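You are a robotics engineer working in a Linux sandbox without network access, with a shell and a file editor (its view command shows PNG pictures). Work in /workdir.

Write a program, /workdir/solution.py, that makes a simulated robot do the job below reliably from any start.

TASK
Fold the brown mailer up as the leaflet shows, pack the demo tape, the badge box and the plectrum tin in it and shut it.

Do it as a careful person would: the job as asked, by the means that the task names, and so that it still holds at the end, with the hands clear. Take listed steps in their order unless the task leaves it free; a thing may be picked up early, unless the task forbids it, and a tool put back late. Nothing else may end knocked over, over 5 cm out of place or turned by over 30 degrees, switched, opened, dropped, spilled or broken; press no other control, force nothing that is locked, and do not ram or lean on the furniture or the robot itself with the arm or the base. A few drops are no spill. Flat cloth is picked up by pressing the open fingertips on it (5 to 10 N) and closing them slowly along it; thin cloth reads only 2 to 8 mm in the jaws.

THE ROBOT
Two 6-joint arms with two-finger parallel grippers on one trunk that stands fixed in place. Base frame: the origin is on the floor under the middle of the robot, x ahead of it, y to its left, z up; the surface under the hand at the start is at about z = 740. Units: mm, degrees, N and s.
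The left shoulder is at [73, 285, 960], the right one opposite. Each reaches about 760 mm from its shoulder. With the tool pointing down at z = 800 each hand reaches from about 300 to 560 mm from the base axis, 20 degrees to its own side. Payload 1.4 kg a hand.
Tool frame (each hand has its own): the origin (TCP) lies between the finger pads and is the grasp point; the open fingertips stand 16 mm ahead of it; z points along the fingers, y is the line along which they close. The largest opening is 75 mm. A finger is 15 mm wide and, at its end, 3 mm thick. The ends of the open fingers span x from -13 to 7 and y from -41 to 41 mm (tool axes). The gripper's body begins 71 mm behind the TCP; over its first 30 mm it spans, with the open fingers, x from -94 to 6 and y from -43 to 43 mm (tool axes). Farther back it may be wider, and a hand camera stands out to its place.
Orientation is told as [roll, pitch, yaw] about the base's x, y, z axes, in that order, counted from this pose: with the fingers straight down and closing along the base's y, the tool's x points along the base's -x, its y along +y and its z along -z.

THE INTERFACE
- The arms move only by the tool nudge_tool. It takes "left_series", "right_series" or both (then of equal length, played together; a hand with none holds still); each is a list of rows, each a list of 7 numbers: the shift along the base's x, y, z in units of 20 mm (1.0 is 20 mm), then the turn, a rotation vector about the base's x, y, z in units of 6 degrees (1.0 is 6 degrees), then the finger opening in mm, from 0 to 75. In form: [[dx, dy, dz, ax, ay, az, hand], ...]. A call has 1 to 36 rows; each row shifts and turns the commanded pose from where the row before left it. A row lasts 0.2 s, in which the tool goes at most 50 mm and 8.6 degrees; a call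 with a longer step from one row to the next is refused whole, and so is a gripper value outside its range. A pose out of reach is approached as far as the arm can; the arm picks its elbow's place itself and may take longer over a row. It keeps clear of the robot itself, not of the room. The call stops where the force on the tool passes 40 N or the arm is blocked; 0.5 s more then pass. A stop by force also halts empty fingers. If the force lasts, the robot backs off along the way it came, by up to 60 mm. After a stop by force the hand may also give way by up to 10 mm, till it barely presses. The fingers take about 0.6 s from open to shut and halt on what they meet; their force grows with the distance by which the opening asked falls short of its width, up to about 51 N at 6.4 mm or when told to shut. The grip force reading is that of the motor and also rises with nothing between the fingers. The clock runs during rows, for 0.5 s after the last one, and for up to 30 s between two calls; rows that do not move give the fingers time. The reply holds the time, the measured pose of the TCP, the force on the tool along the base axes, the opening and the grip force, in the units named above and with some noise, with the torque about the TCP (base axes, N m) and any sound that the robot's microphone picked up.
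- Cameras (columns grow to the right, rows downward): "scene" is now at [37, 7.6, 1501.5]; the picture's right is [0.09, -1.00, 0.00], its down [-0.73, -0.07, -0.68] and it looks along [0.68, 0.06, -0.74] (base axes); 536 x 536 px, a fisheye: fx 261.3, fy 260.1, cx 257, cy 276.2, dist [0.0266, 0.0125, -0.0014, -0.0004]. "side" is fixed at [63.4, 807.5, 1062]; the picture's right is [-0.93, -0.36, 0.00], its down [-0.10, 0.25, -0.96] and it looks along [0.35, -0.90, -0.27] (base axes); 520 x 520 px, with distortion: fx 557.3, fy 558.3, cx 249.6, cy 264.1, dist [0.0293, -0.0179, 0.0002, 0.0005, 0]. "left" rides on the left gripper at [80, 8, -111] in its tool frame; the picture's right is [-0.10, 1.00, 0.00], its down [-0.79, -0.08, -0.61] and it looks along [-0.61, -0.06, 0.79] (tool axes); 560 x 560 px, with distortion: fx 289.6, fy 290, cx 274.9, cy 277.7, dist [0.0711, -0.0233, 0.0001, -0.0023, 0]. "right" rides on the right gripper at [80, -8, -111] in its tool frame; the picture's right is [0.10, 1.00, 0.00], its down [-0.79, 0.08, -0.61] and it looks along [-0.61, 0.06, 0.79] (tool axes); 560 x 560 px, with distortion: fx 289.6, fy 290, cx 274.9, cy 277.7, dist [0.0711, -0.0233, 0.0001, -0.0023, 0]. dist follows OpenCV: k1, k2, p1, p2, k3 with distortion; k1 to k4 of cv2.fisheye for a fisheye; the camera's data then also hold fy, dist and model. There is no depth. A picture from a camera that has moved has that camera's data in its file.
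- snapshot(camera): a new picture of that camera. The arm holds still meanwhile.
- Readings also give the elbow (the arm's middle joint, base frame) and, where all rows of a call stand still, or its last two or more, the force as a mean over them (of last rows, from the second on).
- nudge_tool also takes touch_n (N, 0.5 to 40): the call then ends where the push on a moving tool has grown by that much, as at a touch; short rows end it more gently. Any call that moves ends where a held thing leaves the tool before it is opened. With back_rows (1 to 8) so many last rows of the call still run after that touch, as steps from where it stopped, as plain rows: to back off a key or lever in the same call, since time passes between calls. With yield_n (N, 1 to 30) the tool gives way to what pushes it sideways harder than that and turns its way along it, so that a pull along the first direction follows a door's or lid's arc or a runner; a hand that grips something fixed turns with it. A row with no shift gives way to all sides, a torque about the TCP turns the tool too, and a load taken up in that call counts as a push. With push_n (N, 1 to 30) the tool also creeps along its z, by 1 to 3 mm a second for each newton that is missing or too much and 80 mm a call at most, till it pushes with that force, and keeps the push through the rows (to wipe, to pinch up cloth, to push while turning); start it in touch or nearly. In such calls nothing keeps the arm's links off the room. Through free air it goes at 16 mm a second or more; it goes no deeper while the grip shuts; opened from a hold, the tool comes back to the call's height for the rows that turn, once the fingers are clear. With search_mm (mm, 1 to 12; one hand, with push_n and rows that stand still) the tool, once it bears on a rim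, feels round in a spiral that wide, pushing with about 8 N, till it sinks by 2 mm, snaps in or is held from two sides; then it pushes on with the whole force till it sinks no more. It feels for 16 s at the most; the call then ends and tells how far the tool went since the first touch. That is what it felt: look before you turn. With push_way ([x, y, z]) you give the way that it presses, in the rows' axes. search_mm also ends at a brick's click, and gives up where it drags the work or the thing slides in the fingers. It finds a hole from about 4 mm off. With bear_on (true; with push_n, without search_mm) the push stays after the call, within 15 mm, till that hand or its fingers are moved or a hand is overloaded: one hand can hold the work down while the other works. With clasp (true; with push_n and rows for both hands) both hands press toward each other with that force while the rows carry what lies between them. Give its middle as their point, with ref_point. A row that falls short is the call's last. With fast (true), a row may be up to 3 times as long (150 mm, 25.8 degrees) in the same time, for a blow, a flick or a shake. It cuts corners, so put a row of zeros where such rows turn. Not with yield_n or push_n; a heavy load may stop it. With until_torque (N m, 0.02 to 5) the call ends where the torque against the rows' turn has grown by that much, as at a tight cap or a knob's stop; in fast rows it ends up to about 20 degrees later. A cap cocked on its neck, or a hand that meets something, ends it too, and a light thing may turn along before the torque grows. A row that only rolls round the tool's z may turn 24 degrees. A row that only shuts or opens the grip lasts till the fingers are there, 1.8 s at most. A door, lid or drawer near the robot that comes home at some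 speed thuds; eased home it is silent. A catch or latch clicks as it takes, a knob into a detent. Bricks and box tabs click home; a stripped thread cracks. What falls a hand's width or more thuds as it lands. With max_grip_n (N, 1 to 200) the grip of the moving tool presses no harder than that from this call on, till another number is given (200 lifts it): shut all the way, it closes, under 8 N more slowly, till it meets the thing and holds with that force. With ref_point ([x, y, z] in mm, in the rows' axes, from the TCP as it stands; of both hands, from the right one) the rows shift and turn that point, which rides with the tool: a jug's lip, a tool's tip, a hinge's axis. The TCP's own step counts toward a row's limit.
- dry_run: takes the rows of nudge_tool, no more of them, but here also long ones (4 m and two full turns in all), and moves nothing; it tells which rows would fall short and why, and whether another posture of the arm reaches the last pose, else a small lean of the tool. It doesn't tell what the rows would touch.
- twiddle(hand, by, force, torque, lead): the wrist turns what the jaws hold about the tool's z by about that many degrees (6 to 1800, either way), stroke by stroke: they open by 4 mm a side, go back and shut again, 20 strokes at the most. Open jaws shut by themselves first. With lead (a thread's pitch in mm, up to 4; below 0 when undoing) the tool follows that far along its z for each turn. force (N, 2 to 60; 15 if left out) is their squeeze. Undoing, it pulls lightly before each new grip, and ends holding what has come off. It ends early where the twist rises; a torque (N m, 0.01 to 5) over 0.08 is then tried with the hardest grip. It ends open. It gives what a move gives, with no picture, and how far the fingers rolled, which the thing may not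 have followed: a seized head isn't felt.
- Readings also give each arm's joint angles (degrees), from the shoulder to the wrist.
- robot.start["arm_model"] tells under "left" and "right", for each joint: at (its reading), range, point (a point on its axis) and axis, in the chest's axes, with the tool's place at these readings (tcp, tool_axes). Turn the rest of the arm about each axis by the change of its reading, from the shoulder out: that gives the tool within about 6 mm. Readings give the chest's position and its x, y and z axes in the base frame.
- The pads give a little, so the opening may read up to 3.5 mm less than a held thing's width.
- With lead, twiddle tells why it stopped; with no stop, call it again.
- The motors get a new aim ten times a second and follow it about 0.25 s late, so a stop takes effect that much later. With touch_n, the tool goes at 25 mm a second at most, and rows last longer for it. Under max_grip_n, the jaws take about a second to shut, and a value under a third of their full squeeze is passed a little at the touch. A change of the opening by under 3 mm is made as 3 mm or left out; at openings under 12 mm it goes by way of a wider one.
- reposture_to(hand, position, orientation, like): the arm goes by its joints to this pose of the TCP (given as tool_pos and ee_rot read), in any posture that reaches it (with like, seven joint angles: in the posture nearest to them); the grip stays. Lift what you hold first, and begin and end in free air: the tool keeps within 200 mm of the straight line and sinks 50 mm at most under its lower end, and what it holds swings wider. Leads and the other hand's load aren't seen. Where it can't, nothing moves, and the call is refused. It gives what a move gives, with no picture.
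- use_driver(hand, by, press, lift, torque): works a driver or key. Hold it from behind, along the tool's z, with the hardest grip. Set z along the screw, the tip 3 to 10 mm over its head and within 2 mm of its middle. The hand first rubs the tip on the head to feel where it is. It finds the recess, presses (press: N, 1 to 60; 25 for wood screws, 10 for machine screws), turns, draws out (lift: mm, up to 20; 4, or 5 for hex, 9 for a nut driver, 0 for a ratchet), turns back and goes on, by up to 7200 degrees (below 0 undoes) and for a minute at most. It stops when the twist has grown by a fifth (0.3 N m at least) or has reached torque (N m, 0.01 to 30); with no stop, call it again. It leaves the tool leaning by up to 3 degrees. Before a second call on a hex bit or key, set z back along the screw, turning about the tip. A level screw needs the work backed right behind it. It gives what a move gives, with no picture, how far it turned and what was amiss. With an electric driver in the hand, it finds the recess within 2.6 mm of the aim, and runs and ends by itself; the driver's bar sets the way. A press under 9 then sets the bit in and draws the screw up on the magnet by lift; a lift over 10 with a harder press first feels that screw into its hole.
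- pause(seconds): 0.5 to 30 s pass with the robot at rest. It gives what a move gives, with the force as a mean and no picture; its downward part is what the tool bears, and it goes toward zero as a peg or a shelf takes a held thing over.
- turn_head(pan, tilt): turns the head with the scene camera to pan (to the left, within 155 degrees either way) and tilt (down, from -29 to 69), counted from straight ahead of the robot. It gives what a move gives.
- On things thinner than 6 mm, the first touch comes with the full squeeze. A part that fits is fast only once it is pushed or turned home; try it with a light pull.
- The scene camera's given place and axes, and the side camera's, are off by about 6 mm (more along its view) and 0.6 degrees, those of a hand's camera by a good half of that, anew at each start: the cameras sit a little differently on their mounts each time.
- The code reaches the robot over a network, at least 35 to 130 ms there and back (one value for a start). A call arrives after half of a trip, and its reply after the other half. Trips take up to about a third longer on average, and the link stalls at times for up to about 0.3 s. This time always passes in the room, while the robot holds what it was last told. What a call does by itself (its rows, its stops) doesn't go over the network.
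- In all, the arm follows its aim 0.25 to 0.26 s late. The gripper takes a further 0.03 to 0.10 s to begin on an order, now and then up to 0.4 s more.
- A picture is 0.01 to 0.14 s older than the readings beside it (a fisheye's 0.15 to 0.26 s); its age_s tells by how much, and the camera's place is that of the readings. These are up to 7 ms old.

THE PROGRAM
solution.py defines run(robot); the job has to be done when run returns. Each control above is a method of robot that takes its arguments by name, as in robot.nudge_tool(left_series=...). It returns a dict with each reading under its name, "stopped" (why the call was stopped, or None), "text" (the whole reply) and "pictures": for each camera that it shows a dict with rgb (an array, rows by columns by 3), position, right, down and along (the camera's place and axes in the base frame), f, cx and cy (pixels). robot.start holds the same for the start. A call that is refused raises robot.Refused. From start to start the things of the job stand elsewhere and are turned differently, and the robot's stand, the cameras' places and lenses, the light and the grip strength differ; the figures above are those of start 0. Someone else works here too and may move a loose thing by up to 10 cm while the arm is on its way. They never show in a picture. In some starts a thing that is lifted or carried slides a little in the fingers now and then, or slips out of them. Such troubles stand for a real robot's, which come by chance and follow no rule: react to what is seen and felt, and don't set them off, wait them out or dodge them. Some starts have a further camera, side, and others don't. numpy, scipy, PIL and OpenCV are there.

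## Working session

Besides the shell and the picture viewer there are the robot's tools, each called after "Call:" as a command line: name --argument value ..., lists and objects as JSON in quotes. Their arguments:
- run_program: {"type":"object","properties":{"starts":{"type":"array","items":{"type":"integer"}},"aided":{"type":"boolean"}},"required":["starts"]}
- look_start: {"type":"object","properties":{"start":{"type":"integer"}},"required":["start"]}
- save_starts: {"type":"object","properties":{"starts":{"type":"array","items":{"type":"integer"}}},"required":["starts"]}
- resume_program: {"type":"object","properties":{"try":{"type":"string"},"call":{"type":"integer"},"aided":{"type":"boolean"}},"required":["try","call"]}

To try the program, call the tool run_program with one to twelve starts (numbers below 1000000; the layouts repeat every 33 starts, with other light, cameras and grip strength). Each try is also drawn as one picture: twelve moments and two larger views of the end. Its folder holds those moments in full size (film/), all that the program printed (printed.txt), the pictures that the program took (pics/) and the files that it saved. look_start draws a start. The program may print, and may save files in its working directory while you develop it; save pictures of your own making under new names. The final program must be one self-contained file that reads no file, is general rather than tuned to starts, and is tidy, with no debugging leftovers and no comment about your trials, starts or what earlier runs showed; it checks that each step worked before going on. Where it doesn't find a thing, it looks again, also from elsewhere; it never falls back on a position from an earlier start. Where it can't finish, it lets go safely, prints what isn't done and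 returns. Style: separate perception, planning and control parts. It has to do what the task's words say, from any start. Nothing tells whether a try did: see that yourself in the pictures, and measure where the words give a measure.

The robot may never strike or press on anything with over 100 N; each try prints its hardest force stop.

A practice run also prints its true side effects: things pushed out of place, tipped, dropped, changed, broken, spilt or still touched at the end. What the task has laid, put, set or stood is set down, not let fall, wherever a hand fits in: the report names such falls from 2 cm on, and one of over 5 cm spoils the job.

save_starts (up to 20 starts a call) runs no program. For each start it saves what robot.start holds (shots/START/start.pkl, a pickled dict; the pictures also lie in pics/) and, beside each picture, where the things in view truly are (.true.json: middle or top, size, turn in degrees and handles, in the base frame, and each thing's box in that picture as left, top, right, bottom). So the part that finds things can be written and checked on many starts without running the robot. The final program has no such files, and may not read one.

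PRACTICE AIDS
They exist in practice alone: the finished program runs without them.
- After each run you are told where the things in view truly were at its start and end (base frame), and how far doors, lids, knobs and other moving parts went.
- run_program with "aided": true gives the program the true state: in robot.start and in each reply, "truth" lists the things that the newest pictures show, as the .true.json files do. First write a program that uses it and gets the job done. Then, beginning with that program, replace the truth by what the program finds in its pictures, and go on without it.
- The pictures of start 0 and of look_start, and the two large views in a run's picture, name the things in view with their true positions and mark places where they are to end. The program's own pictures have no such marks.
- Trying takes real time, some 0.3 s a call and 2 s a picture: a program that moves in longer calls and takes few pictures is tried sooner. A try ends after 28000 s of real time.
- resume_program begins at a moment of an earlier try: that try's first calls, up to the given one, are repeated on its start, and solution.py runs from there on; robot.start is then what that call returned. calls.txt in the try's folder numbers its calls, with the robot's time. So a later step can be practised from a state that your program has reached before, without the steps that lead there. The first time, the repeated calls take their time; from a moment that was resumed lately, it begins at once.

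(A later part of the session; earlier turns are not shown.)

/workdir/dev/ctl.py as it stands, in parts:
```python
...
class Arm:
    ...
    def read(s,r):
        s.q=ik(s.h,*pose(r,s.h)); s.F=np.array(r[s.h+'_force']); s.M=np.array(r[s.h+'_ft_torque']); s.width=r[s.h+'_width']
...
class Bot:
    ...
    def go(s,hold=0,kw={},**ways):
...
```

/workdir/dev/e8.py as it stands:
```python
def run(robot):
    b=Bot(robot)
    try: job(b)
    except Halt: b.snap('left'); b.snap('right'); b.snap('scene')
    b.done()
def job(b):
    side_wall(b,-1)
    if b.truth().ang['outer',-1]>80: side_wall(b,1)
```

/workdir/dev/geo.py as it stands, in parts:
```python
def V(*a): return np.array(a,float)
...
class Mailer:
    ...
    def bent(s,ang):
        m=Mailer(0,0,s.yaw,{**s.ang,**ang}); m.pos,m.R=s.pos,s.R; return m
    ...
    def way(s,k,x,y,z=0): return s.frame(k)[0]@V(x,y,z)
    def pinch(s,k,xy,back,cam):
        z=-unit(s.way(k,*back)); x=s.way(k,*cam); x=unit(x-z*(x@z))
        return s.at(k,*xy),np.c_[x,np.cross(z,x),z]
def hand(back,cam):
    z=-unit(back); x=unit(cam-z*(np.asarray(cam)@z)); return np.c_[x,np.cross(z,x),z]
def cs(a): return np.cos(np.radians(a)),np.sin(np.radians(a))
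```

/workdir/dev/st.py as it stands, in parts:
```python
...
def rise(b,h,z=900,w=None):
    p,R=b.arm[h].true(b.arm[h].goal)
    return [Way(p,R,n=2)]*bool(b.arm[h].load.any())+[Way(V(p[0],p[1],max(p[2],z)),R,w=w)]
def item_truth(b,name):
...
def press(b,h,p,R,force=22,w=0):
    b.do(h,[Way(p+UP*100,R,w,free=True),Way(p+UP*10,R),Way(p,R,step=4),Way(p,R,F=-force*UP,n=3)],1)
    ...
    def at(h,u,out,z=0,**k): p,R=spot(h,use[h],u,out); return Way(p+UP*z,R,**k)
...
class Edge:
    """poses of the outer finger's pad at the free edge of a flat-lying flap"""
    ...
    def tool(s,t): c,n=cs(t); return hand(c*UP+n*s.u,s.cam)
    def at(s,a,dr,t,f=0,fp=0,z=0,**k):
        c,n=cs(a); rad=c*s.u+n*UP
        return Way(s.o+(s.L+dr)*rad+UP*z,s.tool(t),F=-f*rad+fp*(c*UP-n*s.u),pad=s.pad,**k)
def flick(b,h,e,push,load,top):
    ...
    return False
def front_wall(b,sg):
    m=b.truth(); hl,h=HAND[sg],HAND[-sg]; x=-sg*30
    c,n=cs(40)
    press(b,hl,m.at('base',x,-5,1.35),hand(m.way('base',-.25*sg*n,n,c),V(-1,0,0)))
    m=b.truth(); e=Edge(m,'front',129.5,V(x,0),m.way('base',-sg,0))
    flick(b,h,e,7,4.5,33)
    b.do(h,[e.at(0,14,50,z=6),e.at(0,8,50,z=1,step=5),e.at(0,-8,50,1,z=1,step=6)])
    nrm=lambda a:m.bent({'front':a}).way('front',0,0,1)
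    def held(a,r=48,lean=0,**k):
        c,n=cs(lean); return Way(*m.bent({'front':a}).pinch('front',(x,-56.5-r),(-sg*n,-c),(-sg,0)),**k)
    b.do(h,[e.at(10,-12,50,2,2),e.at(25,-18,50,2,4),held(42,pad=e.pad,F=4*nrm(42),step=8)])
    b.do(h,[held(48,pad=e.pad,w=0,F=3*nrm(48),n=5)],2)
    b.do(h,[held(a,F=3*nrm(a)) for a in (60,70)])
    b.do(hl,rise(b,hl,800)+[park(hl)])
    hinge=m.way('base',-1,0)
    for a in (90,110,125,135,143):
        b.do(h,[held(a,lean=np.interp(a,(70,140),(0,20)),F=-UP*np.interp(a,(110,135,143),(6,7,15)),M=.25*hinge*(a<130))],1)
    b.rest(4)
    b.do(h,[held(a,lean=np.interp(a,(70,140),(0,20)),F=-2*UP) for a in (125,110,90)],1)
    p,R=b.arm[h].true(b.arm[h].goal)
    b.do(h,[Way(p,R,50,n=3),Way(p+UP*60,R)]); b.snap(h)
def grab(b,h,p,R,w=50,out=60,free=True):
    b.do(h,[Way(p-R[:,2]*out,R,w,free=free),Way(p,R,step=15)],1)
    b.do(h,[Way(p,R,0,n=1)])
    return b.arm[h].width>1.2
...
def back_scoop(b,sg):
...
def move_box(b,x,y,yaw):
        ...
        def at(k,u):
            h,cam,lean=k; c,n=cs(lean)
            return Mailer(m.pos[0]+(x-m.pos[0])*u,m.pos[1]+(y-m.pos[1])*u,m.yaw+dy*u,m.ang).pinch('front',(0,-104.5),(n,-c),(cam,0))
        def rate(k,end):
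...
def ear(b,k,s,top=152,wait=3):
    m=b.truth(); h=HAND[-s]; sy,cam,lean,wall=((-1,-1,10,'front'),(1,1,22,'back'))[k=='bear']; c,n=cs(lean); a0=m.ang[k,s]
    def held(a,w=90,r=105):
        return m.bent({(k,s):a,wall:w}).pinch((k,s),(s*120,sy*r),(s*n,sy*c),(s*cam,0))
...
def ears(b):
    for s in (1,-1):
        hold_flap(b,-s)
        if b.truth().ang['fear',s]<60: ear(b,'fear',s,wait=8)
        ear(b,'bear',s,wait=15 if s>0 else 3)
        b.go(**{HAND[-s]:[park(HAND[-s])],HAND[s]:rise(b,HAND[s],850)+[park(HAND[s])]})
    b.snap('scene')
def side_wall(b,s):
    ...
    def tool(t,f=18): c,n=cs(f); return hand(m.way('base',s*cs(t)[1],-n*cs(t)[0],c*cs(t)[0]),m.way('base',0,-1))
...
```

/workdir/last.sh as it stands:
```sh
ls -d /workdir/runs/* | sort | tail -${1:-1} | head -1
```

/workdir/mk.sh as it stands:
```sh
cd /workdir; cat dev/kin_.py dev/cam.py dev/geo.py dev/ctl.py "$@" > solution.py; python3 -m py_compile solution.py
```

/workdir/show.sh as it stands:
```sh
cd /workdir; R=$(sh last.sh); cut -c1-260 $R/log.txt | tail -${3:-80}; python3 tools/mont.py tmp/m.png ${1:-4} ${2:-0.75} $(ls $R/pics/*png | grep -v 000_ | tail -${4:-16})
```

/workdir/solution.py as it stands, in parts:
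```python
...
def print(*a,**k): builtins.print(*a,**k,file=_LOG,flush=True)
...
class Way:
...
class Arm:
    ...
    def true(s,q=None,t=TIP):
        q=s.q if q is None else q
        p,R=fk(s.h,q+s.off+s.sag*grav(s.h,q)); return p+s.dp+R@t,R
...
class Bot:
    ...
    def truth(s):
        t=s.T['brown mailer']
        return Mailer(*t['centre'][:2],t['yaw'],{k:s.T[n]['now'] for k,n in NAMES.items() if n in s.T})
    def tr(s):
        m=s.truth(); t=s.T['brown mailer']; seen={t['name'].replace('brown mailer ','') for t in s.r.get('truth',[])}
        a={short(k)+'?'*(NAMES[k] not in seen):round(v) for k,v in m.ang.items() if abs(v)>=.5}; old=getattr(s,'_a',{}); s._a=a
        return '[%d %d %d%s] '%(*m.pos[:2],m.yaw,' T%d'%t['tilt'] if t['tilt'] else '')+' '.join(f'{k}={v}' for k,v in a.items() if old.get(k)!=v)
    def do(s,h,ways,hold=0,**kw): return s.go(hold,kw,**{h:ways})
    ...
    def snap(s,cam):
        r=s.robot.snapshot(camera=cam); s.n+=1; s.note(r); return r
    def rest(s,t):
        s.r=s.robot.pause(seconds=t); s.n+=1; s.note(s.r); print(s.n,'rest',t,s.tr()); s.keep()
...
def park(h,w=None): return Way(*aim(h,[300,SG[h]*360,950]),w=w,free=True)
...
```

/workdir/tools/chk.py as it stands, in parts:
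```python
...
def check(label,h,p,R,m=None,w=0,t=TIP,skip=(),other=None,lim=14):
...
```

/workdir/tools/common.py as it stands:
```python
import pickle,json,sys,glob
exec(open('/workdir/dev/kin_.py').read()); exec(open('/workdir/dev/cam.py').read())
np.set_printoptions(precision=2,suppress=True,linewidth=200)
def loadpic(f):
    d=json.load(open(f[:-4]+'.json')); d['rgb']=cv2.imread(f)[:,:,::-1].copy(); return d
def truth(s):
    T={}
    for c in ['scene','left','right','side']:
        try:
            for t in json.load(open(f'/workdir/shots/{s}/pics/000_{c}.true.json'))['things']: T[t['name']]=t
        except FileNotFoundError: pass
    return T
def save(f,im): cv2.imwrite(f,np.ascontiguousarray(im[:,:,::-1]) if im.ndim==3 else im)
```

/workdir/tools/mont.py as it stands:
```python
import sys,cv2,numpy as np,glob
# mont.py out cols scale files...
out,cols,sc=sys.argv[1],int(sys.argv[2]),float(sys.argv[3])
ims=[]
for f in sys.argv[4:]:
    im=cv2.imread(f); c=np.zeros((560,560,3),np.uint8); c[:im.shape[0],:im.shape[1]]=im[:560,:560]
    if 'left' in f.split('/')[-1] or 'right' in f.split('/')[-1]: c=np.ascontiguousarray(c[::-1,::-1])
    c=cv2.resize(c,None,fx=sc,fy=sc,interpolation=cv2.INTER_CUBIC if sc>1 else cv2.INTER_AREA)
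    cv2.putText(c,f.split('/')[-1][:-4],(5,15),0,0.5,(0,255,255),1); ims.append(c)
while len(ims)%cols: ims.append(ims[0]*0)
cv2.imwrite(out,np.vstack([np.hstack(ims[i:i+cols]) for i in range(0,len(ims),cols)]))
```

Call:
resume_program --try "045_start31" --call 117 --aided true

```text
start 31: the program ran to its end; ended at 376 s after 20 calls; force stops 0; side effects: none; picture: runs/047_start31/film.png
truly, at the start (base frame, mm): brown mailer middle [425.0, -23.0, 741.0], turned -86.0 degrees; demo tape middle [535.0, 317.0, 775.0], turned -55.0 degrees; brown mailer inside top [429.0, -23.0, 743.0], turned -86.0 degrees; badge box middle [358.0, -341.0, 749.0], turned 90.0 degrees; plectrum tin middle [563.0, -209.0, 748.0], turned 96.0 degrees; brown mailer left front ear middle [326.0, 82.0, 741.0], turned to -0.0 degrees (shut 90.0, open 0.0); brown mailer left outer wall middle [416.0, 104.0, 741.0], turned to -0.0 degrees (shut 90.0, open 0.0); brown mailer left wall top middle [413.0, 144.0, 741.0], turned to 0.0 degrees (shut 90.0, open 0.0); brown mailer front wall middle [333.0, -30.0, 741.0], turned to -0.0 degrees (shut 90.0, open 0.0); brown mailer left inner wall middle [410.0, 183.0, 741.0], turned to 0.0 degrees (shut 90.0, open 0.0); brown mailer right front ear middle [342.0, -142.0, 741.0], turned to -0.0 degrees (shut 90.0, open 0.0); brown mailer right inner wall middle [441.0, -229.0, 741.0], turned to 0.0 degrees (shut 90.0, open 0.0); brown mailer right wall top middle [438.0, -190.0, 741.0], turned to 0.0 degrees (shut 90.0, open 0.0); brown mailer right outer wall middle [435.0, -150.0, 741.0], turned to -0.0 degrees (shut 90.0, open 0.0); brown mailer left back ear middle [508.0, 96.0, 741.0], turned to 0.0 degrees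 (shut 90.0, open 0.0); brown mailer back wall middle [518.0, -16.0, 741.0], turned to -0.0 degrees (shut 90.0, open 0.0)
truly, at the end (base frame, mm): brown mailer middle [385.0, -1.0, 741.0], turned -90.0 degrees; demo tape middle [377.0, 469.0, 775.0], turned 21.0 degrees; brown mailer inside top [389.0, -1.0, 743.0], turned -90.0 degrees; badge box middle [341.0, -495.0, 749.0], turned -180.0 degrees; plectrum tin middle [445.0, -492.0, 748.0], turned 0.0 degrees; brown mailer right inner wall middle [385.0, -207.0, 743.0], turned to 0.4 degrees (shut 90.0, open 0.0); brown mailer left wall top middle [386.0, 138.0, 800.0], turned to 39.8 degrees (shut 90.0, open 0.0); brown mailer left inner wall middle [385.0, 106.0, 819.0], turned to 66.2 degrees (shut 90.0, open 0.0); brown mailer right wall top middle [385.0, -168.0, 742.0], turned to -0.1 degrees (shut 90.0, open 0.0); brown mailer left outer wall middle [385.0, 114.0, 769.0], turned to 48.8 degrees (shut 90.0, open 0.0); brown mailer left front ear middle [349.0, 87.0, 780.0], turned to 89.0 degrees (shut 90.0, open 0.0); brown mailer right front ear middle [349.0, -88.0, 780.0], turned to 90.2 degrees (shut 90.0, open 0.0); brown mailer right outer wall middle [385.0, -128.0, 742.0], turned to 0.5 degrees (shut 90.0, open 0.0); brown mailer left lid wing middle [504.0, 106.0, 842.0], turned to -1.4 degrees (shut 90.0, open 0.0); brown mailer right lid wing middle [503.0, -108.0, 842.0], turned to -1.3 degrees (shut 90.0, open 0.0); brown mailer left back ear middle [425.0, 87.0, 781.0], turned to 87.8 degrees (shut 90.0, open 0.0)
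truly, parts that move: brown mailer left front ear turns from 90 (shut) to 0 (open) degrees: -0 at the start, -0 to 90.1 on the way, 89 at the end; brown mailer left outer wall turns from 90 (shut) to 0 (open) degrees: -0 at the start, -0 to 90.3 on the way, 48.8 at the end; brown mailer left wall top turns from 90 (shut) to 0 (open) degrees: 0 at the start, -0.5 to 74.4 on the way, 39.8 at the end; brown mailer front wall turns from 90 (shut) to 0 (open) degrees: -0 at the start, -0 to 81.7 on the way, 81.7 at the end; brown mailer left inner wall turns from 90 (shut) to 0 (open) degrees: 0 at the start, 0 to 110.6 on the way, 66.2 at the end; brown mailer right front ear turns from 90 (shut) to 0 (open) degrees: -0 at the start, -0 to 90.3 on the way, 90.2 at the end; brown mailer right inner wall turns from 90 (shut) to 0 (open) degrees: 0 at the start, 0 to 0.5 on the way, 0.4 at the end; brown mailer right wall top turns from 90 (shut) to 0 (open) degrees: 0 at the start, -0.1 to 0 on the way, -0.1 at the end
```

```bash
cd /workdir; sh show.sh 3 0.7 60 6
```

```text
resumed /workdir/runs/045_start31/state.pkl 117
118 r(84,38,54) F(-1,0,0) e(-3,-2,-1) r(-0,0,-0) w40.0 [383 -2 -90] front=81 back=75 lid=-44 fear+=90 bear+=90 wing+=-1 fear-=90 bear-=88 top-?=0 inner-?=0 wing-?=-1  
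119 r(90,38,53) F(-0,-1,1) e(-3,-2,-1) r(-0,0,-0) w1.9 [383 3 -90] bear+=89  
120 r(97,23,48) F(-1,0,4) e(-3,-4,-0) r(-0,-0,0) w1.9 l(-272,-7,79) F(0,0,1) e(-1,-2,-1) r(0,0,-0) w0.0 [383 2 -90 T9] back=90 outer+=9 fear-?=90 bear-?=88 top-=0 inner-=0  
121 l(-216,-6,13) F(-1,1,0) e(-3,-1,-1) r(-0,0,0) w0.0 [384 2 -90 T9] outer-=1 inner-=1  
122 r(87,20,46) F(-2,0,10) e(-3,-5,-2) r(-1,0,-0) w1.9 [384 1 -90 T1] back=91 bear+=90 outer+=1 outer-=11 top-=6 inner-=6  
123 l(-84,14,125) F(-2,1,-0) e(-0,-2,1) r(-0,-1,-0) w56.4 [387 3 -92 T1] front?=81 lid?=-44 bear+=88 fear-=90 bear-=90 outer-=90 top-=8 inner-=7 wing-=-1  
124 l(-49,16,92) F(-2,0,2) e(-4,-2,-4) r(-0,1,0) w56.4 [387 3 -92] top-=57 inner-=14  
125 l(-61,18,34) F(-1,-0,2) e(-4,1,0) r(0,1,0) w33.5 [387 2 -92] front=82 top-=65 inner-=86 wing-?=-1  
126 l(-83,16,22) F(-0,-3,12) e(-3,0,4) r(0,1,-0) w23.9 [387 2 -92] front?=82 fear-=89 outer-=89 top-=74 inner-=91  
128 l(-86,16,22) F(-1,-2,15) e(-2,1,5) r(0,0,-0) w16.1 [388 1 -92] outer+=0 fear-=90 outer-=90 top-=70 inner-=107  ['left@5']
130 l(-90,16,21) F(1,-3,20) e(-1,1,5) r(0,1,-0) w9.0 [388 0 -92] top-=69 inner-=111  
131 l(-92,12,18) F(0,-2,26) e(-3,-3,2) r(-0,1,-1) w9.0 [388 0 -92]   
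132 l(-92,12,18) F(-1,-2,25) e(-3,-2,2) r(-0,1,-1) w9.0 [388 0 -92] top-=70  
134 l(-81,17,91) F(-1,0,-0) e(-2,-4,-4) r(-1,-0,0) w29.8 [385 -1 -90] bear+=90 fear-=89 bear-=88 outer-=58 top-=40 inner-=67 wing-=-1  
[385 -1 -90] 
136 l(-360,-86,206) F(1,0,-1) e(1,-1,-2) r(-1,-0,-0) w29.8 r(359,-89,205) F(-1,-1,-1) e(0,-4,-4) r(-1,0,-0) w35.0 [385 -1 -90] back?=91 bear+?=90 outer-=49 inner-=66  
[385 -1 -90] 
END [385 -1 -90] front?=82 back?=91 lid?=-44 fear+=90 bear+?=90 outer+=0 wing+=-1 fear-=89 bear-=88 outer-=49 top-=40 inner-=66 wing-=-1 real 76 sim 376
```

```bash
cd /workdir; cut -c1-200 runs/030_start31/log.txt | tail -22; cut -c1-220 runs/038_start31/log.txt | head -24; cat > tmp/p5.py <<'E'
exec(open('/workdir/tools/chk.py').read())
m0=Mailer(370,-105,-3); sg=1; x=-30
for a in (125,135,143,150,156,162):
  for lean in (10,20,30):
    c,n=cs(lean); m=m0.bent({'front':a}); check(f'{a} {lean}','right',*m.pinch('front',(x,-56.5-48),(-sg*n,-c),(-sg,0)),m,skip=('front',))
E
python3 tmp/p5.py
```

```text
51 r(-37,-55,107) F(-0,-0,-0) e(-0,-0,-1) r(0,-0,0) w49.9 [373 -106 -4] front=81 bear+=1 outer-=-2  
53 r(-35,-0,-3) F(3,0,20) e(-5,-0,-4) r(-0,1,-0) w0.0 [373 -106 -4] outer-=1  
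54 l(-33,320,79) F(-2,1,1) e(-3,2,1) r(0,0,-0) w74.7 [373 -106 -4] bear+?=1  
55 l(-32,305,-2) F(-0,6,-0) e(-2,1,1) r(-0,0,0) w75.0 [373 -106 -4]   
56 l(-28,238,152) F(-2,1,-1) e(2,-14,1) r(-3,-1,-0) w74.7 [373 -106 -4] back=1 lid=-1 flap=1 bear+=1  
57 l(-33,314,42) F(1,-0,-1) e(-3,-3,0) r(-1,0,-0) w74.7 [373 -106 -4] bear+?=1  
58 l(-30,305,-0) F(-2,9,4) e(-0,16,0) r(3,0,1) w75.0 [373 -106 -4] flap=0  
59 l(-32,111,214) F(-3,3,-1) e(-1,32,-7) r(-6,-0,-0) w74.7 [373 -109 -4] lid=13 flap?=0 bear+=1  ['ched as far as the arm can: row 11 (row 11: the arm would meet the other arm; short by 7.0 mm and 1.0
60 l(-30,273,214) F(-0,0,-0) e(0,-4,-2) r(0,0,-0) w74.7 [373 -109 -4]   
62 l(-94,242,91) F(-1,1,2) e(6,49,77) r(11,4,-7) w49.9 [373 -109 -4] bear+?=1  ["ed as far as the arm can: row 6 (row 6: the arm would meet the robot's body; short by 17.0 mm and 3.0 degrees)"]
63 l(-96,242,91) F(-0,1,1) e(4,48,77) r(10,5,-7) w0.0 [373 -109 -4]   ["ed as far as the arm can: row 1 (row 1: the arm would meet the robot's body; short by 45.0 mm and 6.0 degrees)"]
64 l(-118,34,133) F(-1,2,-1) e(-18,-40,-4) r(-10,4,-2) w0.0 [373 -109 -4] bear+=1  
65 r(-35,1,-3) F(1,0,20) e(20,256,-212) r(-2,-8,10) w0.0 [373 -109 -4]   ['ached as far as the arm can: row 1 (row 1: the arm would meet the other arm; short by 25.0 mm and 4.0 degrees)']
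66 l(-118,34,133) F(-0,2,-0) e(-18,-10,-4) r(-20,4,-1) w0.0 [373 -109 -4]   ['ached as far as the arm can: row 1 (row 1: the arm would meet the other arm; short by 17.0 mm and 7.0 degrees)']
67 l(-118,33,133) F(-2,1,-0) e(-18,11,1) r(-23,4,-1) w0.0 [373 -109 -4]   ['ached as far as the arm can: row 1 (row 1: the arm would meet the other arm; short by 12.0 mm and 7.0 degrees)']
68 l(-118,33,133) F(-0,1,-0) e(-18,22,12) r(-18,4,-1) w0.0 [373 -109 -4]   ['ached as far as the arm can: row 1 (row 1: the arm would meet the other arm; short by 10.0 mm and 5.0 degrees)']
69 l(-118,33,133) F(-1,2,-0) e(-18,23,19) r(-13,4,-2) w0.0 [373 -109 -4]   ['ached as far as the arm can: row 1 (row 1: the arm would meet the other arm; short by 18.0 mm and 6.0 degrees)']
70 l(-118,33,133) F(-1,1,0) e(-18,25,25) r(-11,4,-2) w0.0 [373 -109 -4]   ['ached as far as the arm can: row 1 (row 1: the arm would meet the other arm; short by 28.0 mm and 7.0 degrees)']
71 rest 4 [373 -109 -4] 
72 l(-118,33,133) F(-0,2,0) e(-18,-59,4) r(10,3,-2) w0.0 [373 -109 -4]   ['ached as far as the arm can: row 1 (row 1: the arm would meet the other arm; short by 29.0 mm and 8.0 degrees)']
73 l(-123,115,178) F(1,-2,-0) e(2,-4,1) r(0,-0,0) w49.9 [373 -109 -4]   
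END [373 -109 -4] front=81 lid=13 bear+=1 fear-=-1 real 136 sim 181
resumed /workdir/runs/037_start31/state.pkl 56
57 r(-7,-23,-6) F(1,1,20) e(-7,-3,-7) r(-1,1,-0) w0.0 [413 -96 -22] front=81 back=9 lid=5 bear+=1 outer+=0 fear-=-1 wing-=2  
58 l(-105,158,95) F(-1,1,0) e(-1,-1,0) r(-1,0,0) w1.9 [413 -96 -22] back=42 wing-=1  
59 l(-105,144,108) F(0,3,-4) e(-2,2,-4) r(0,0,0) w2.2 [412 -96 -22] back=52 lid=-2 wing-=2  
60 l(-106,126,117) F(-2,7,2) e(-3,8,-5) r(1,1,1) w2.2 [412 -96 -22] back=64 lid=-12  
61 l(-106,96,121) F(-1,4,5) e(-3,1,-3) r(0,1,0) w2.2 [412 -96 -22] back=92 lid=-42  
62 l(-107,78,116) F(-2,5,5) e(-4,1,-2) r(0,0,-0) w2.2 [412 -96 -22] back=108 lid=-59 wing-=1  
63 l(-108,65,104) F(0,-0,10) e(-5,2,-8) r(1,1,-0) w2.2 [412 -96 -22] back=122 lid=-75  
64 r(-5,-285,210) F(0,0,-0) e(-0,2,1) r(0,-0,0) w0.0 [412 -96 -22] back=123 lid=-76 bear+?=1 wing+=1  
65 l(-106,64,93) F(1,-1,6) e(-2,2,-6) r(1,0,0) w2.2 [412 -97 -22] back=131 lid=-92  
66 l(-110,33,103) F(0,0,9) e(-6,3,-5) r(1,1,-0) w2.2 [412 -97 -23] back=139 lid=-75 bear-=-4 wing-=1  
67 l(-111,15,103) F(-4,1,17) e(-8,4,-3) r(1,2,-0) w2.2 [412 -97 -23] back=143 lid=-67 bear-=-11  
68 rest 4 [412 -97 -23] back=147 lid=-71 bear-=-25
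69 l(-106,119,110) F(-0,-0,2) e(-1,1,-3) r(0,0,0) w1.9 [414 -97 -22] back=86 lid=-50 bear-=-9  
70 l(-140,158,142) F(2,-1,-1) e(-0,1,-1) r(0,-0,-0) w50.2 [414 -97 -22] back=76 lid=-49 wing-=0  
73 l(-279,381,208) F(0,-1,-2) e(-2,-0,-1) r(0,0,-0) w50.2 [414 -97 -22] wing+?=1  
move ('right', -1, 0) 0.5 40.0
74 r(-2,-64,47) F(-1,-0,0) e(-2,-0,-1) r(0,0,-0) w50.5 [414 -97 -22] bear+=-9 top+=1 wing-?=0  
75 r(-2,-65,46) F(0,-1,0) e(-3,0,-1) r(0,0,-0) w2.5 [414 -96 -22] back=75 lid=-48  
76 r(-2,-66,48) F(1,1,0) e(-1,2,1) r(1,0,-0) w2.5 [386 -48 -56] front=80 back=70 lid=-47  
77 r(206,-248,208) F(1,1,-0) e(-4,-3,-1) r(-1,-0,-0) w49.9 [386 -49 -56] back?=70 lid?=-47 inner+=1 fear-?=-1 wing-=0  
move ('right', 1, 0) 1 55.0
78 r(-1,-66,46) F(-1,-1,1) e(-1,-1,-1) r(-0,-0,0) w49.9 [386 -49 -56] back=70 lid=-47 inner+?=1 fear-=-1 wing-?=0  
79 r(-0,-66,46) F(0,1,1) e(-1,-1,-1) r(-0,-0,0) w2.5 [386 -48 -56] front=79  
    125 10 r mg  25 q[ 43.  47.  89.  63. 121.  48.] 
    125 20 r mg  35 q[ 46.  42.  99.  53. 128.  48.]  cam-platf:23
    125 30 r mg  44 q[ 50.  37. 108.  42. 134.  46.]  cam-platf:3
    135 10 r mg  11 q[ 46.  59.  75.  77. 126.  55.] 
    135 20 r mg  22 q[ 49.  53.  86.  66. 133.  54.]  cam-platf:22
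    135 30 r mg  32 q[ 53.  48.  96.  56. 139.  52.]  cam-platf:4
    143 10 r mg  -1 q[ 48.  69.  62.  89. 129.  60.] 
    143 20 r mg   9 q[ 51.  63.  74.  79. 136.  59.]  cam-platf:22
    143 30 r mg  20 q[ 54.  58.  86.  68. 143.  58.]  cam-platf:4
    150 10 r mg -14 q[ 49.  80.  48. 102. 132.  66.] 
    150 20 r mg  -2 q[ 52.  72.  62.  90. 138.  65.]  cam-platf:23
    150 30 r mg   8 q[ 55.  66.  75.  80. 145.  63.]  body-base:13 body-back:12 cam-platf:5
    156 10 r mg -29 q[ 50.  93.  27. 117. 133.  70.]  body-table:7 body-back:4 wrist-table:-6 wrist-lid:-1
    156 20 r mg -14 q[ 53.  82.  50. 102. 140.  69.]  body-table:5 body-base:10 body-back:2 cam-platf:23 wrist-table:-5 wrist-lid:-1
    156 30 r mg  -3 q[ 56.  75.  65.  91. 147.  68.]  body-table:2 body-base:4 body-back:-0 body-bear-:8 cam-platf:5 wrist-table:-5 wrist-lid:-1 wrist-wing-:0
    162 10 r mg -99 qNone  fing-base:10 fing-back:10 body-table:-6 body-base:11 body-back:-1
    162 20 r mg -29 q[ 54.  94.  32. 117. 141.  74.]  fing-base:9 fing-back:9 body-table:-8 body-base:6 body-back:-1 body-lid:9 cam-platf:24 wrist-table:-31 wrist-lid:-1 wrist-flap:2 wrist-wing-:12
    162 30 r mg -15 q[ 57.  84.  53. 103. 148.  73.]  fing-base:7 fing-back:8 body-table:-10 body-base:0 body-back:-1 body-lid:9 body-bear-:1 body-outer-:13 cam-platf:6 cam-top-:13 cam-inner-:11 wrist-table:-32 wrist-lid:-1 wrist-flap:3 wrist-wing-:-1
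```

```bash
cd /workdir; python3 - <<'E'
s=open('dev/st.py').read()
old=s[s.index("    for a in (90,110,125,135,143):"):s.index("    p,R=b.arm[h].true(b.arm[h].goal)\n    b.do(h,[Way(p,R,50,n=3),Way(p+UP*60,R)]); b.snap(h)")]
new='''    b.do(h,[held(a,lean=np.interp(a,(70,135),(0,20)),F=-UP*np.interp(a,(110,135),(6,7)),M=.25*hinge*(a<130)) for a in (90,110,125,135)],1)
    R=held(135,lean=20).R
    def pushed(a,f,w,**k): return Way(m.bent({'front':a}).at('front',x,-56.5-48,-CARD/2),R,w,F=-f*UP,pad=e.pad,**k)
    b.do(h,[pushed(135,6,14,n=3),pushed(145,6,14,n=2)],1)
    b.do(h,[pushed(152,6,14,n=2)],1)
    b.rest(4)
    b.do(h,[pushed(135,2,14,n=2)]+[held(a,lean=np.interp(a,(70,135),(0,20)),pad=e.pad,F=-UP) for a in (125,110,88)],1)
'''
s=s.replace(old,new)
open('dev/st.py','w').write(s)
s=open('dev/e8.py').read()
s=s[:s.index('def job')]+'''def job(b):
    front_wall(b,1)
    b.do('right',[park('right')]); b.snap('scene'); print(b.tr())
    back_scoop(b,1)
    b.do('left',[park('left')]); b.snap('scene')
    move_box(b,370,0,-90); b.snap('scene')
    ears(b)
    move_box(b,385,0,-90); b.snap('scene')
    side_wall(b,-1)
    if b.truth().ang['outer',-1]>80: side_wall(b,1)
'''
open('dev/e8.py','w').write(s)
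E
sh mk.sh dev/st.py dev/e8.py; grep -n "def job" -A12 runs/038_start31/solution.py;  grep -n "def job" -A12 runs/030_start31/solution.py
```

```text
397:def job(b):
398-    back_over(b,1,b.truth())
399-    b.do('left',[park('left')])
400-    move_box(b,350,0,-90)
401-    ears(b)
```

Call:
resume_program --try "027_start31" --call 30 --aided true

```text
start 31: the program ran to its end; ended at 374 s after 112 calls; force stops 0; side effects: none; picture: runs/048_start31/film.png
truly, at the start (base frame, mm): brown mailer middle [425.0, -23.0, 741.0], turned -86.0 degrees; demo tape middle [535.0, 317.0, 775.0], turned -55.0 degrees; brown mailer inside top [429.0, -23.0, 743.0], turned -86.0 degrees; badge box middle [358.0, -341.0, 749.0], turned 90.0 degrees; plectrum tin middle [563.0, -209.0, 748.0], turned 96.0 degrees; brown mailer left front ear middle [326.0, 82.0, 741.0], turned to -0.0 degrees (shut 90.0, open 0.0); brown mailer left outer wall middle [416.0, 104.0, 741.0], turned to -0.0 degrees (shut 90.0, open 0.0); brown mailer left wall top middle [413.0, 144.0, 741.0], turned to 0.0 degrees (shut 90.0, open 0.0); brown mailer front wall middle [333.0, -30.0, 741.0], turned to -0.0 degrees (shut 90.0, open 0.0); brown mailer left inner wall middle [410.0, 183.0, 741.0], turned to 0.0 degrees (shut 90.0, open 0.0); brown mailer right front ear middle [342.0, -142.0, 741.0], turned to -0.0 degrees (shut 90.0, open 0.0); brown mailer right inner wall middle [441.0, -229.0, 741.0], turned to 0.0 degrees (shut 90.0, open 0.0); brown mailer right wall top middle [438.0, -190.0, 741.0], turned to 0.0 degrees (shut 90.0, open 0.0); brown mailer right outer wall middle [435.0, -150.0, 741.0], turned to -0.0 degrees (shut 90.0, open 0.0); brown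 mailer left back ear middle [508.0, 96.0, 741.0], turned to 0.0 degrees (shut 90.0, open 0.0); brown mailer back wall middle [518.0, -16.0, 741.0], turned to -0.0 degrees (shut 90.0, open 0.0)
truly, at the end (base frame, mm): brown mailer middle [384.0, 1.0, 741.0], turned -90.0 degrees; demo tape middle [377.0, 469.0, 775.0], turned 21.0 degrees; brown mailer inside top [388.0, 1.0, 743.0], turned -90.0 degrees; badge box middle [341.0, -495.0, 749.0], turned -180.0 degrees; plectrum tin middle [445.0, -492.0, 748.0], turned 0.0 degrees; brown mailer left wall top middle [384.0, 138.0, 802.0], turned to 33.9 degrees (shut 90.0, open 0.0); brown mailer right inner wall middle [385.0, -205.0, 743.0], turned to 0.5 degrees (shut 90.0, open 0.0); brown mailer left inner wall middle [384.0, 106.0, 820.0], turned to 70.8 degrees (shut 90.0, open 0.0); brown mailer right wall top middle [385.0, -166.0, 742.0], turned to -0.2 degrees (shut 90.0, open 0.0); brown mailer left outer wall middle [384.0, 115.0, 770.0], turned to 51.3 degrees (shut 90.0, open 0.0); brown mailer left front ear middle [346.0, 89.0, 781.0], turned to 88.9 degrees (shut 90.0, open 0.0); brown mailer right front ear middle [346.0, -86.0, 781.0], turned to 90.0 degrees (shut 90.0, open 0.0); brown mailer right outer wall middle [384.0, -126.0, 742.0], turned to 0.5 degrees (shut 90.0, open 0.0); brown mailer left lid wing middle [502.0, 108.0, 842.0], turned to -1.3 degrees (shut 90.0, open 0.0); brown mailer left back ear middle [423.0, 90.0, 781.0], turned to 87.9 degrees (shut 90.0, open 0.0); brown mailer right lid wing middle [502.0, -105.0, 842.0], turned to -1.2 degrees (shut 90.0, open 0.0)
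truly, parts that move: brown mailer left front ear turns from 90 (shut) to 0 (open) degrees: -0 at the start, -1.7 to 152.2 on the way, 88.9 at the end; brown mailer left outer wall turns from 90 (shut) to 0 (open) degrees: -0 at the start, -4.7 to 90.3 on the way, 51.3 at the end; brown mailer left wall top turns from 90 (shut) to 0 (open) degrees: 0 at the start, -0.5 to 62.8 on the way, 33.9 at the end; brown mailer front wall turns from 90 (shut) to 0 (open) degrees: -0 at the start, -0 to 135.8 on the way, 78.7 at the end; brown mailer left inner wall turns from 90 (shut) to 0 (open) degrees: 0 at the start, 0 to 118.7 on the way, 70.8 at the end; brown mailer right front ear turns from 90 (shut) to 0 (open) degrees: -0 at the start, -1.7 to 152.1 on the way, 90 at the end; brown mailer right inner wall turns from 90 (shut) to 0 (open) degrees: 0 at the start, 0 to 1 on the way, 0.5 at the end; brown mailer right wall top turns from 90 (shut) to 0 (open) degrees: 0 at the start, -0.5 to 1 on the way, -0.2 at the end
```

```bash
cd /workdir; sh show.sh 3 0.7 130 6
```

```text
resumed /workdir/runs/027_start31/state.pkl 30
31 l(-37,1,-6) F(0,2,23) e(-7,6,-7) r(2,1,-0) w0.0 [365 -103 -3]   ['CAM', array([181.6,  22.6, 786.2])]
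32 r(-32,-144,77) F(-0,-1,0) e(-2,-1,-1) r(-0,0,-0) w75.0 [365 -103 -3]   
33 r(-32,-127,-3) F(-1,-7,-0) e(-2,2,-1) r(1,0,-0) w75.0 [365 -103 -3]   
34 r(-29,-87,41) F(-1,1,-0) e(1,31,2) r(6,-0,0) w75.0 [365 -103 -3] front=7  
35 r(-32,-128,47) F(-0,-0,1) e(-2,4,-0) r(1,0,-0) w75.0 [365 -103 -3]   
36 r(-30,-126,-3) F(-2,-7,0) e(-0,4,-1) r(1,0,-0) w75.0 [365 -103 -3]   
37 r(-29,-109,37) F(1,-5,-1) e(1,9,-1) r(2,-1,-0) w75.0 [365 -103 -3] front=41  
38 r(-33,-144,10) F(2,-0,-0) e(-3,1,-2) r(0,1,0) w75.0 [365 -103 -3] front=17  
39 r(-33,-118,0) F(1,-1,-2) e(-3,4,1) r(1,1,-0) w75.0 [365 -103 -3]   
40 r(-32,-95,32) F(1,-4,-2) e(-2,-3,-0) r(-1,0,-0) w75.0 [365 -103 -3] front=43  
41 r(-33,-90,35) F(-4,-3,0) e(-2,-2,-0) r(-1,0,-0) w2.5 [366 -103 -3] front=49  
42 r(-32,-73,46) F(1,-4,-1) e(-1,-0,1) r(0,-0,-0) w2.5 [366 -103 -3] front=70  
43 l(-91,446,211) F(0,-0,-1) e(-1,1,2) r(-0,0,-0) w0.0 [367 -89 -3 T2] front=65 back=2  
44 r(-27,-21,33) F(1,1,10) e(-1,12,-1) r(3,0,-0) w2.5 [362 -93 -3] front=132  
45 r(-31,-28,23) F(-0,-4,5) e(-4,-1,-6) r(1,1,-1) w14.6 [362 -93 -3] front=135  
46 r(-31,-28,22) F(-0,-3,5) e(-5,-3,-2) r(-0,1,-1) w14.6 [362 -93 -3] front=136 fear+=-1 fear-=-1  
47 rest 4 [362 -92 -3] fear+=-2 fear-=-2
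48 r(-33,-82,46) F(0,1,-1) e(-3,2,-2) r(-0,0,-0) w14.3 [367 -77 -3] front=75 fear+=-1 fear-=-1  
49 r(-32,-76,107) F(-2,-1,-0) e(-2,1,-1) r(0,0,0) w50.5 [367 -77 -3]   
51 r(-54,-284,209) F(0,0,-1) e(-2,2,-0) r(0,0,0) w50.5 [367 -77 -3]   
[367 -77 -3] 
53 r(-23,-68,45) F(-0,-1,1) e(-3,1,-1) r(0,0,-0) w50.5 [367 -77 -3]   
54 r(-24,-68,45) F(0,-1,3) e(-4,1,-2) r(-0,0,-0) w2.5 [367 -77 -3]   
55 r(-13,-72,72) F(-2,-1,1) e(4,3,3) r(1,-2,0) w2.5 l(-104,271,90) F(-1,1,1) e(-1,0,1) r(0,0,0) w75.0 [420 -92 -21 T10] front=74 back=-1 outer+=2  
56 l(-105,201,12) F(1,0,-0) e(-1,1,0) r(0,-0,-0) w75.0 [420 -92 -21 T10]   
57 r(-25,-69,105) F(-0,-1,-2) e(-1,-1,-2) r(-0,0,-1) w50.5 [413 -97 -22 T6] front=79 back=1  
58 r(-8,-22,-5) F(1,1,19) e(-5,-4,-6) r(-1,1,-0) w0.0 [412 -98 -22] back=8 lid=5 bear+=1 wing-=2  
59 l(-105,159,96) F(-1,0,-1) e(-1,-1,1) r(-0,-0,0) w2.2 [412 -98 -22] back=42 wing-=1  
60 l(-105,143,109) F(-0,4,-2) e(-1,2,-2) r(0,0,1) w2.2 [412 -98 -22] back=53 lid=-2 wing-=2  
61 l(-106,127,119) F(-3,7,1) e(-2,8,-4) r(1,0,1) w2.2 [412 -99 -22] back=65 lid=-12  
62 l(-107,100,123) F(-1,6,5) e(-3,5,-1) r(1,0,1) w2.2 [412 -99 -22] back=89 lid=-39  
63 l(-108,79,117) F(-1,4,6) e(-3,1,-1) r(0,0,0) w2.2 [412 -99 -22] back=108 lid=-60 wing-=1  
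64 l(-109,65,104) F(-1,-1,10) e(-4,1,-8) r(1,1,-0) w2.2 [412 -99 -22] back=124 lid=-77 wing-=-1  
65 r(-7,-282,207) F(1,1,-0) e(-1,2,-2) r(-0,0,0) w0.0 [412 -99 -22] back=125 fear+?=-1 bear+?=1 wing+=1 wing-=0  
66 l(-106,64,93) F(2,-1,7) e(-2,2,-6) r(1,0,0) w2.2 [412 -99 -22] back=132 lid=-92  
67 l(-111,34,103) F(-0,1,9) e(-6,3,-4) r(0,1,-0) w2.2 [412 -99 -22] back=139 lid=-76 bear-=-5 wing-=0  
68 l(-111,17,104) F(-1,2,16) e(-7,3,-2) r(1,1,-0) w2.2 [412 -99 -22] back=143 lid=-68 bear-=-12 outer-=0 wing-=1  
69 rest 4 [412 -99 -22] back=147 lid=-72 bear-=-26
70 l(-106,118,111) F(1,-0,2) e(-1,2,-2) r(0,0,0) w2.2 [413 -98 -22] back=87 lid=-50 bear-=-10  
71 l(-139,157,142) F(1,-1,-0) e(0,1,-1) r(0,-0,0) w50.5 [413 -98 -22] back=77 lid=-49  
74 l(-280,382,210) F(-1,-1,-2) e(-3,0,1) r(0,-0,-0) w50.5 [413 -98 -22] fear+=-1 wing+?=1  
move ('right', -1, 0) 0.5 40.0
76 r(-3,-67,46) F(0,0,1) e(-3,-1,-1) r(-0,0,-0) w50.5 [413 -98 -22] bear+=-10 top+=1  
77 r(-3,-66,45) F(-1,1,2) e(-3,-0,-2) r(-0,0,-0) w2.5 [413 -98 -22] back=76  
78 r(-4,-68,47) F(-0,1,0) e(-2,-0,0) r(1,0,-0) w2.5 [394 -50 -56] front=78 back=68 lid=-47  
79 r(203,-252,209) F(0,-1,-2) e(-2,-2,-0) r(-0,-0,0) w49.9 [393 -50 -56] front=75 back?=68 lid?=-47 inner+=1 fear-?=-1  
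move ('right', 1, 0) 1 55.0
80 r(-1,-70,45) F(-1,-0,2) e(-1,-1,-1) r(-0,-0,0) w49.9 [393 -50 -56] back=68 lid=-47 inner+?=1 fear-=-1  
81 r(-1,-70,45) F(-1,-1,1) e(-1,-0,-1) r(-0,-0,-0) w2.5 [394 -49 -56] front=74  
82 r(-3,-71,47) F(2,-1,0) e(-1,-1,0) r(-0,-0,-0) w2.5 [371 -2 -90 T1]   
83 r(355,-74,208) F(1,0,0) e(-3,-3,-1) r(-0,-0,0) w49.6 [371 -2 -90] front?=74 back?=68 lid?=-47 inner+=1 wing+=1  
85 l(-202,-25,-2) F(-0,1,16) e(-2,-5,-4) r(-1,1,-0) w0.0 [371 -2 -90] front=75 back=67 lid=-47 fear+?=-1 bear+?=-10 wing+?=1  
86 r(119,-77,49) F(-0,-1,1) e(-1,-3,-1) r(-0,0,-0) w39.7 [371 -2 -90] back?=67 lid?=-47 fear+=-1 bear+=-10  
87 r(118,-49,52) F(4,-2,2) e(-1,-7,3) r(-1,1,-0) w1.9 [367 -3 -91] front=90 fear+=16 top-=0 inner-=0  
88 r(57,-41,51) F(-2,1,2) e(-1,-5,3) r(-1,-0,-1) w1.9 [367 -3 -91 T1] back=67 fear+=152 outer+=1 inner+?=1 outer-=-3 top-=1 inner-=1  
89 rest 8 [367 -3 -91 T1] 
90 r(84,-24,51) F(-2,2,1) e(-0,-5,2) r(-1,-0,-0) w1.9 [367 -3 -91] fear+=96 top-=0  
91 r(83,-22,116) F(0,-0,-1) e(-1,-3,-2) r(-1,0,-0) w29.8 [367 -3 -91] front=80 fear+=90  
[367 -3 -91] 
93 r(119,82,46) F(-0,-0,0) e(-1,-3,1) r(-0,-0,0) w40.0 [367 -3 -91] front?=80 back=61 inner+=1 wing+=-2 bear-?=-10  
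94 r(116,45,54) F(2,2,2) e(-5,9,6) r(2,1,-0) w1.9 [375 -2 -89] back?=61 bear+=17 wing+=-1 bear-=-10  
95 r(61,40,53) F(3,-2,2) e(-0,8,5) r(2,-0,0) w1.9 [374 -2 -89 T1] front=79 back=92 lid=-45 bear+=154 outer+=1 top+?=1 inner+?=1 bear-?=-10 outer-=-5 top-=1 inner-=2  
96 rest 15 [374 -2 -89 T1] outer-=-4
97 r(83,23,54) F(-1,2,2) e(-2,9,6) r(2,0,-0) w1.9 [374 -3 -89] front?=79 back=91 bear+=97 top+=1 outer-=-1 inner-=1  
98 r(86,13,118) F(1,-0,-2) e(1,-2,-0) r(-0,-0,-0) w29.8 [374 -3 -89] back=77 bear+=92 top+?=1 bear-=-10  
[374 -3 -89] 
100 r(353,-79,210) F(-1,2,-0) e(-3,1,2) r(1,-0,-0) w29.8 l(-364,-68,209) F(1,-0,-1) e(0,-0,-0) r(0,0,-0) w0.0 [374 -3 -89] back?=77 lid?=-45 bear+?=92 top+=1 inner+=1  
101 r(200,-27,-3) F(0,2,16) e(-0,-7,-5) r(-1,-1,-0) w0.0 [374 -3 -89] front=79 back=77 lid=-45 bear+=92 fear-?=-1 bear-?=-10  
102 l(-119,-70,49) F(-1,-1,-0) e(1,-1,-2) r(0,0,-0) w40.0 [374 -3 -89] back?=77 lid?=-45 wing+?=-1 fear-=-1 bear-=-10  
103 l(-120,-45,49) F(-1,-2,0) e(-1,-10,0) r(-2,-0,-0) w1.9 [365 -2 -87] front=92 top+=0 inner+=0 fear-=17  
104 l(-61,-40,50) F(2,0,1) e(-2,-7,2) r(-2,0,1) w1.9 [367 -2 -87] front=91 back=75 inner+=1 fear-=152  
105 rest 8 [367 -2 -87] top+=0 inner+=0
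106 l(-86,-22,50) F(1,1,1) e(-2,-8,2) r(-2,0,-0) w1.9 [367 -2 -87] fear-=97  
107 l(-83,-15,117) F(-0,0,-0) e(1,-1,-1) r(-1,-0,0) w30.1 [367 -2 -87] front=80 fear-=90  
[367 -2 -87] 
109 l(-120,76,48) F(0,-0,1) e(-0,-2,-1) r(-0,0,-0) w40.0 [367 -2 -87] front?=80 back=66 bear+?=92 wing-=-2  
110 l(-117,47,54) F(-1,2,1) e(3,10,5) r(2,-1,-0) w1.9 [374 -2 -89] back=91 bear-=18 wing-=-1  
111 l(-62,40,54) F(0,0,1) e(-2,6,5) r(2,1,-1) w1.9 [372 -2 -89 T1] front=80 lid=-44 outer+=-2 top+=1 inner+=1 bear-=153 outer-=1  
112 rest 3 [372 -2 -89 T1] bear-=154
113 l(-86,27,54) F(1,1,0) e(-0,9,5) r(2,0,1) w1.9 [372 -2 -88] front?=80 back=90 bear-=98  
114 l(-87,16,118) F(0,-1,-1) e(-1,-1,-1) r(-0,0,-0) w29.8 [372 -2 -88] back=78 bear+=92 outer+=0 bear-=88  
[372 -2 -88] 
116 l(-366,-57,212) F(-0,1,0) e(-1,2,3) r(1,0,-0) w29.8 r(351,-88,207) F(-0,-0,-2) e(-4,-3,-1) r(-0,-0,0) w0.0 [372 -2 -88] back?=78 lid?=-44 inner+=0 wing+=-1 bear-?=88  
move ('left', -1, 0) 1 55.0
118 l(-1,-65,48) F(-0,-0,-0) e(-1,0,0) r(0,-0,-0) w49.9 [372 -2 -88] front=80 back=78 lid=-44 inner+?=0 wing+?=-1 bear-=88 wing-?=-1  
119 l(-0,-65,47) F(1,1,1) e(-1,1,-0) r(0,0,-0) w2.5 [372 -1 -88] front=79 back=77 outer-=0  
120 l(0,-63,47) F(-1,-2,1) e(-2,-2,-0) r(-0,0,-0) w2.5 [381 2 -90] back=74  
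121 l(-358,-82,210) F(-1,1,1) e(1,-0,2) r(0,-0,-0) w49.6 [382 1 -90] front?=79 back?=74 lid?=-44 bear+?=92 inner+=0 wing+=-1 wing-=-1  
123 r(86,38,55) F(-0,-0,-0) e(-1,-3,1) r(-0,0,0) w40.0 [382 1 -90] front=79 back=74 lid=-44 bear+=92 wing-?=-1  
124 r(88,38,55) F(-0,1,1) e(-1,-3,0) r(0,0,0) w1.9 [382 3 -90] bear+=89  
125 r(97,22,49) F(-1,0,3) e(-1,-5,1) r(-0,-0,0) w1.9 l(-272,-9,79) F(0,-0,0) e(1,-4,-1) r(-1,0,-0) w0.0 [382 3 -90 T9] back=90 outer+=8 fear-?=90 bear-?=88  
126 l(-216,-6,14) F(-0,0,-0) e(-1,-1,-0) r(0,0,0) w0.0 [382 3 -90 T9] outer+=9 inner+?=0 outer-=1 top-=0 inner-=1  
127 r(87,19,47) F(-1,1,10) e(-3,-5,-1) r(-1,0,-0) w1.9 [384 3 -90 T1] back=91 bear+=90 outer+=1 outer-=11 top-=7 inner-=6  
128 l(-84,13,125) F(-1,1,0) e(-0,-3,2) r(-0,-0,-0) w56.4 [387 5 -92] front?=79 lid?=-44 bear+=88 fear-=90 bear-=90 outer-=90 top-=8 inner-=7 wing-=-1  
129 l(-46,17,95) F(-1,-0,2) e(-1,-1,-2) r(-0,0,0) w56.4 [387 5 -92] fear-=91 top-=45 inner-=26  
130 l(-59,18,36) F(1,1,3) e(-3,1,2) r(1,0,-0) w35.0 [387 4 -92] fear-=93 top-=63 inner-=86 wing-?=-1  
131 l(-82,18,24) F(-1,-1,11) e(-2,2,6) r(1,0,-0) w24.5 [387 3 -92] outer+=0 fear-=92 top-=59 inner-=105  
132 l(-86,17,23) F(-1,-1,18) e(-1,1,6) r(1,1,-0) w16.7 [387 3 -92] fear-=90 top-=61 inner-=111  
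135 l(-89,17,22) F(1,-1,20) e(-1,1,6) r(0,1,-1) w8.4 [387 3 -92] inner-=119  ['left@6']
136 l(-91,14,19) F(0,-2,27) e(-3,-2,3) r(-0,1,-1) w8.4 [387 3 -92]   
137 l(-91,14,19) F(-0,-1,25) e(-3,-2,3) r(-0,1,-1) w8.4 [387 3 -92]   
139 l(-81,19,89) F(-0,-1,-0) e(-2,-3,-6) r(-1,0,0) w30.4 [384 1 -90] bear+=90 fear-=89 bear-=88 outer-=61 top-=34 inner-=73 wing-=-1  
[384 1 -90] outer-=60
141 l(-359,-86,206) F(0,0,-1) e(-0,-1,-3) r(-1,-0,-0) w30.4 r(362,-88,209) F(0,-1,-1) e(1,-4,1) r(-1,0,0) w35.0 [384 1 -90] back?=91 bear+?=90 inner+=0 outer-=51 inner-=71  
[384 1 -90] 
END [384 1 -90] front?=79 back?=91 lid?=-44 fear+=90 bear+?=90 outer+=0 inner+=0 wing+=-1 fear-=89 bear-=88 outer-=51 top-=34 inner-=71 wing-=-1 real 442 sim 374
```

```bash
cd /workdir; python3 - <<'E'
s=open('dev/st.py').read()
old=s[s.index("def front_wall(b,sg):"):s.index("def grab(")]
new='''def front_wall(b,sg):
    m=b.truth(); hl,h=HAND[sg],HAND[-sg]; x=-sg*30
    c,n=cs(40)
    press(b,hl,m.at('base',-x,8,1.35),hand(m.way('base',-.25*sg*n,n,c),V(-1,0,0)))
    m=b.truth(); e=Edge(m,'front',129.5,V(x,0),m.way('base',-sg,0))
    flick(b,h,e,7,4.5,33)
    def push(a,r,t,f=0,**k):
        mm=m.bent({'front':a}); return Way(mm.at('front',x,-56.5-r,-4),e.tool(t),F=f*mm.way('front',0,0,1),**k)
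    b.do(h,[push(12,95,50,w=0,n=7),push(5,85,55),push(7,62,55,step=8)],1)
    b.do(h,[push(a,r,t,f,n=2) for a,r,t,f in ((20,58,55,1),(35,55,55,2.5),(50,55,50,3.5),(70,55,45,4),(90,55,40,4))],1)
    b.do(h,[push(a,55,38,4,n=2) for a in (110,130,145)],1)
    b.do(h,[push(162,55,38,4,n=3)],1)
    b.rest(3)
    b.do(h,[push(a,55,38,f,n=2) for a,f in ((140,2),(115,1),(90,0),(70,0))]+[push(70,100,38)],1)
    b.go(**{h:[park(h)],hl:rise(b,hl,820)+[park(hl)]}); b.snap('scene'); print(b.tr())
'''
s=s.replace(old,new)
s=s.replace("    def held(a,w=90,r=105):","    def held(a,w=88 if k=='fear' else 90,r=105):")
s=s.replace("m.yaw+dy*u,m.ang).pinch('front'","m.yaw+dy*u,{'front':m.ang['front']+(87-m.ang['front'])*min(2*u,1)}).pinch('front'")
open('dev/st.py','w').write(s)
s=open('dev/e8.py').read()
s=s[:s.index('def job')]+'''def job(b):
    front_wall(b,1)
    if not 84<b.truth().ang['front']<100: return
    back_scoop(b,1)
    b.do('left',[park('left')]); b.snap('scene')
    move_box(b,370,0,-90); b.snap('scene')
    ears(b)
    move_box(b,385,0,-90); b.snap('scene')
    side_wall(b,-1)
    if b.truth().ang['outer',-1]>80: side_wall(b,1)
'''
open('dev/e8.py','w').write(s)
E
sh mk.sh dev/st.py dev/e8.py; cat > tmp/p5.py <<'E'
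exec(open('/workdir/tools/chk.py').read())
m0=Mailer(365,-103,-3); sg=1; x=-30; c,n=cs(40)
H=check('hold','left',m0.at('base',30,8,1.35),hand(m0.way('base',-.25*n,n,c),V(-1,0,0)),m0,skip=('base',))
for a,r,t in ((5,85,55),(35,55,55),(90,55,40),(130,55,38),(162,55,38)):
    m=m0.bent({'front':a}); check(f'{a}','right',m.at('front',x,-56.5-r,-4),hand(m.way('base',0,-cs(t)[1],cs(t)[0]),m.way('base',-1,0)),m,skip=('front',),other=H)
E
python3 tmp/p5.py
```

```text
      hold l mg  62 q[38. 52. 96. -1. 64. 48.] 
         5 r mg  35 q[-17.  48. 116.  36.  37. -24.]  body-table:9
        35 r mg  34 q[-10.  40. 121.  29.  36. -13.] 
        90 r mg  48 q[  3.  26. 126.  23.  50.   8.] 
       130 r mg  49 q[ 11.  27. 126.  16.  53.  17.] 
       162 r mg  49 q[ 14.  32. 126.   9.  54.  21.] 
```

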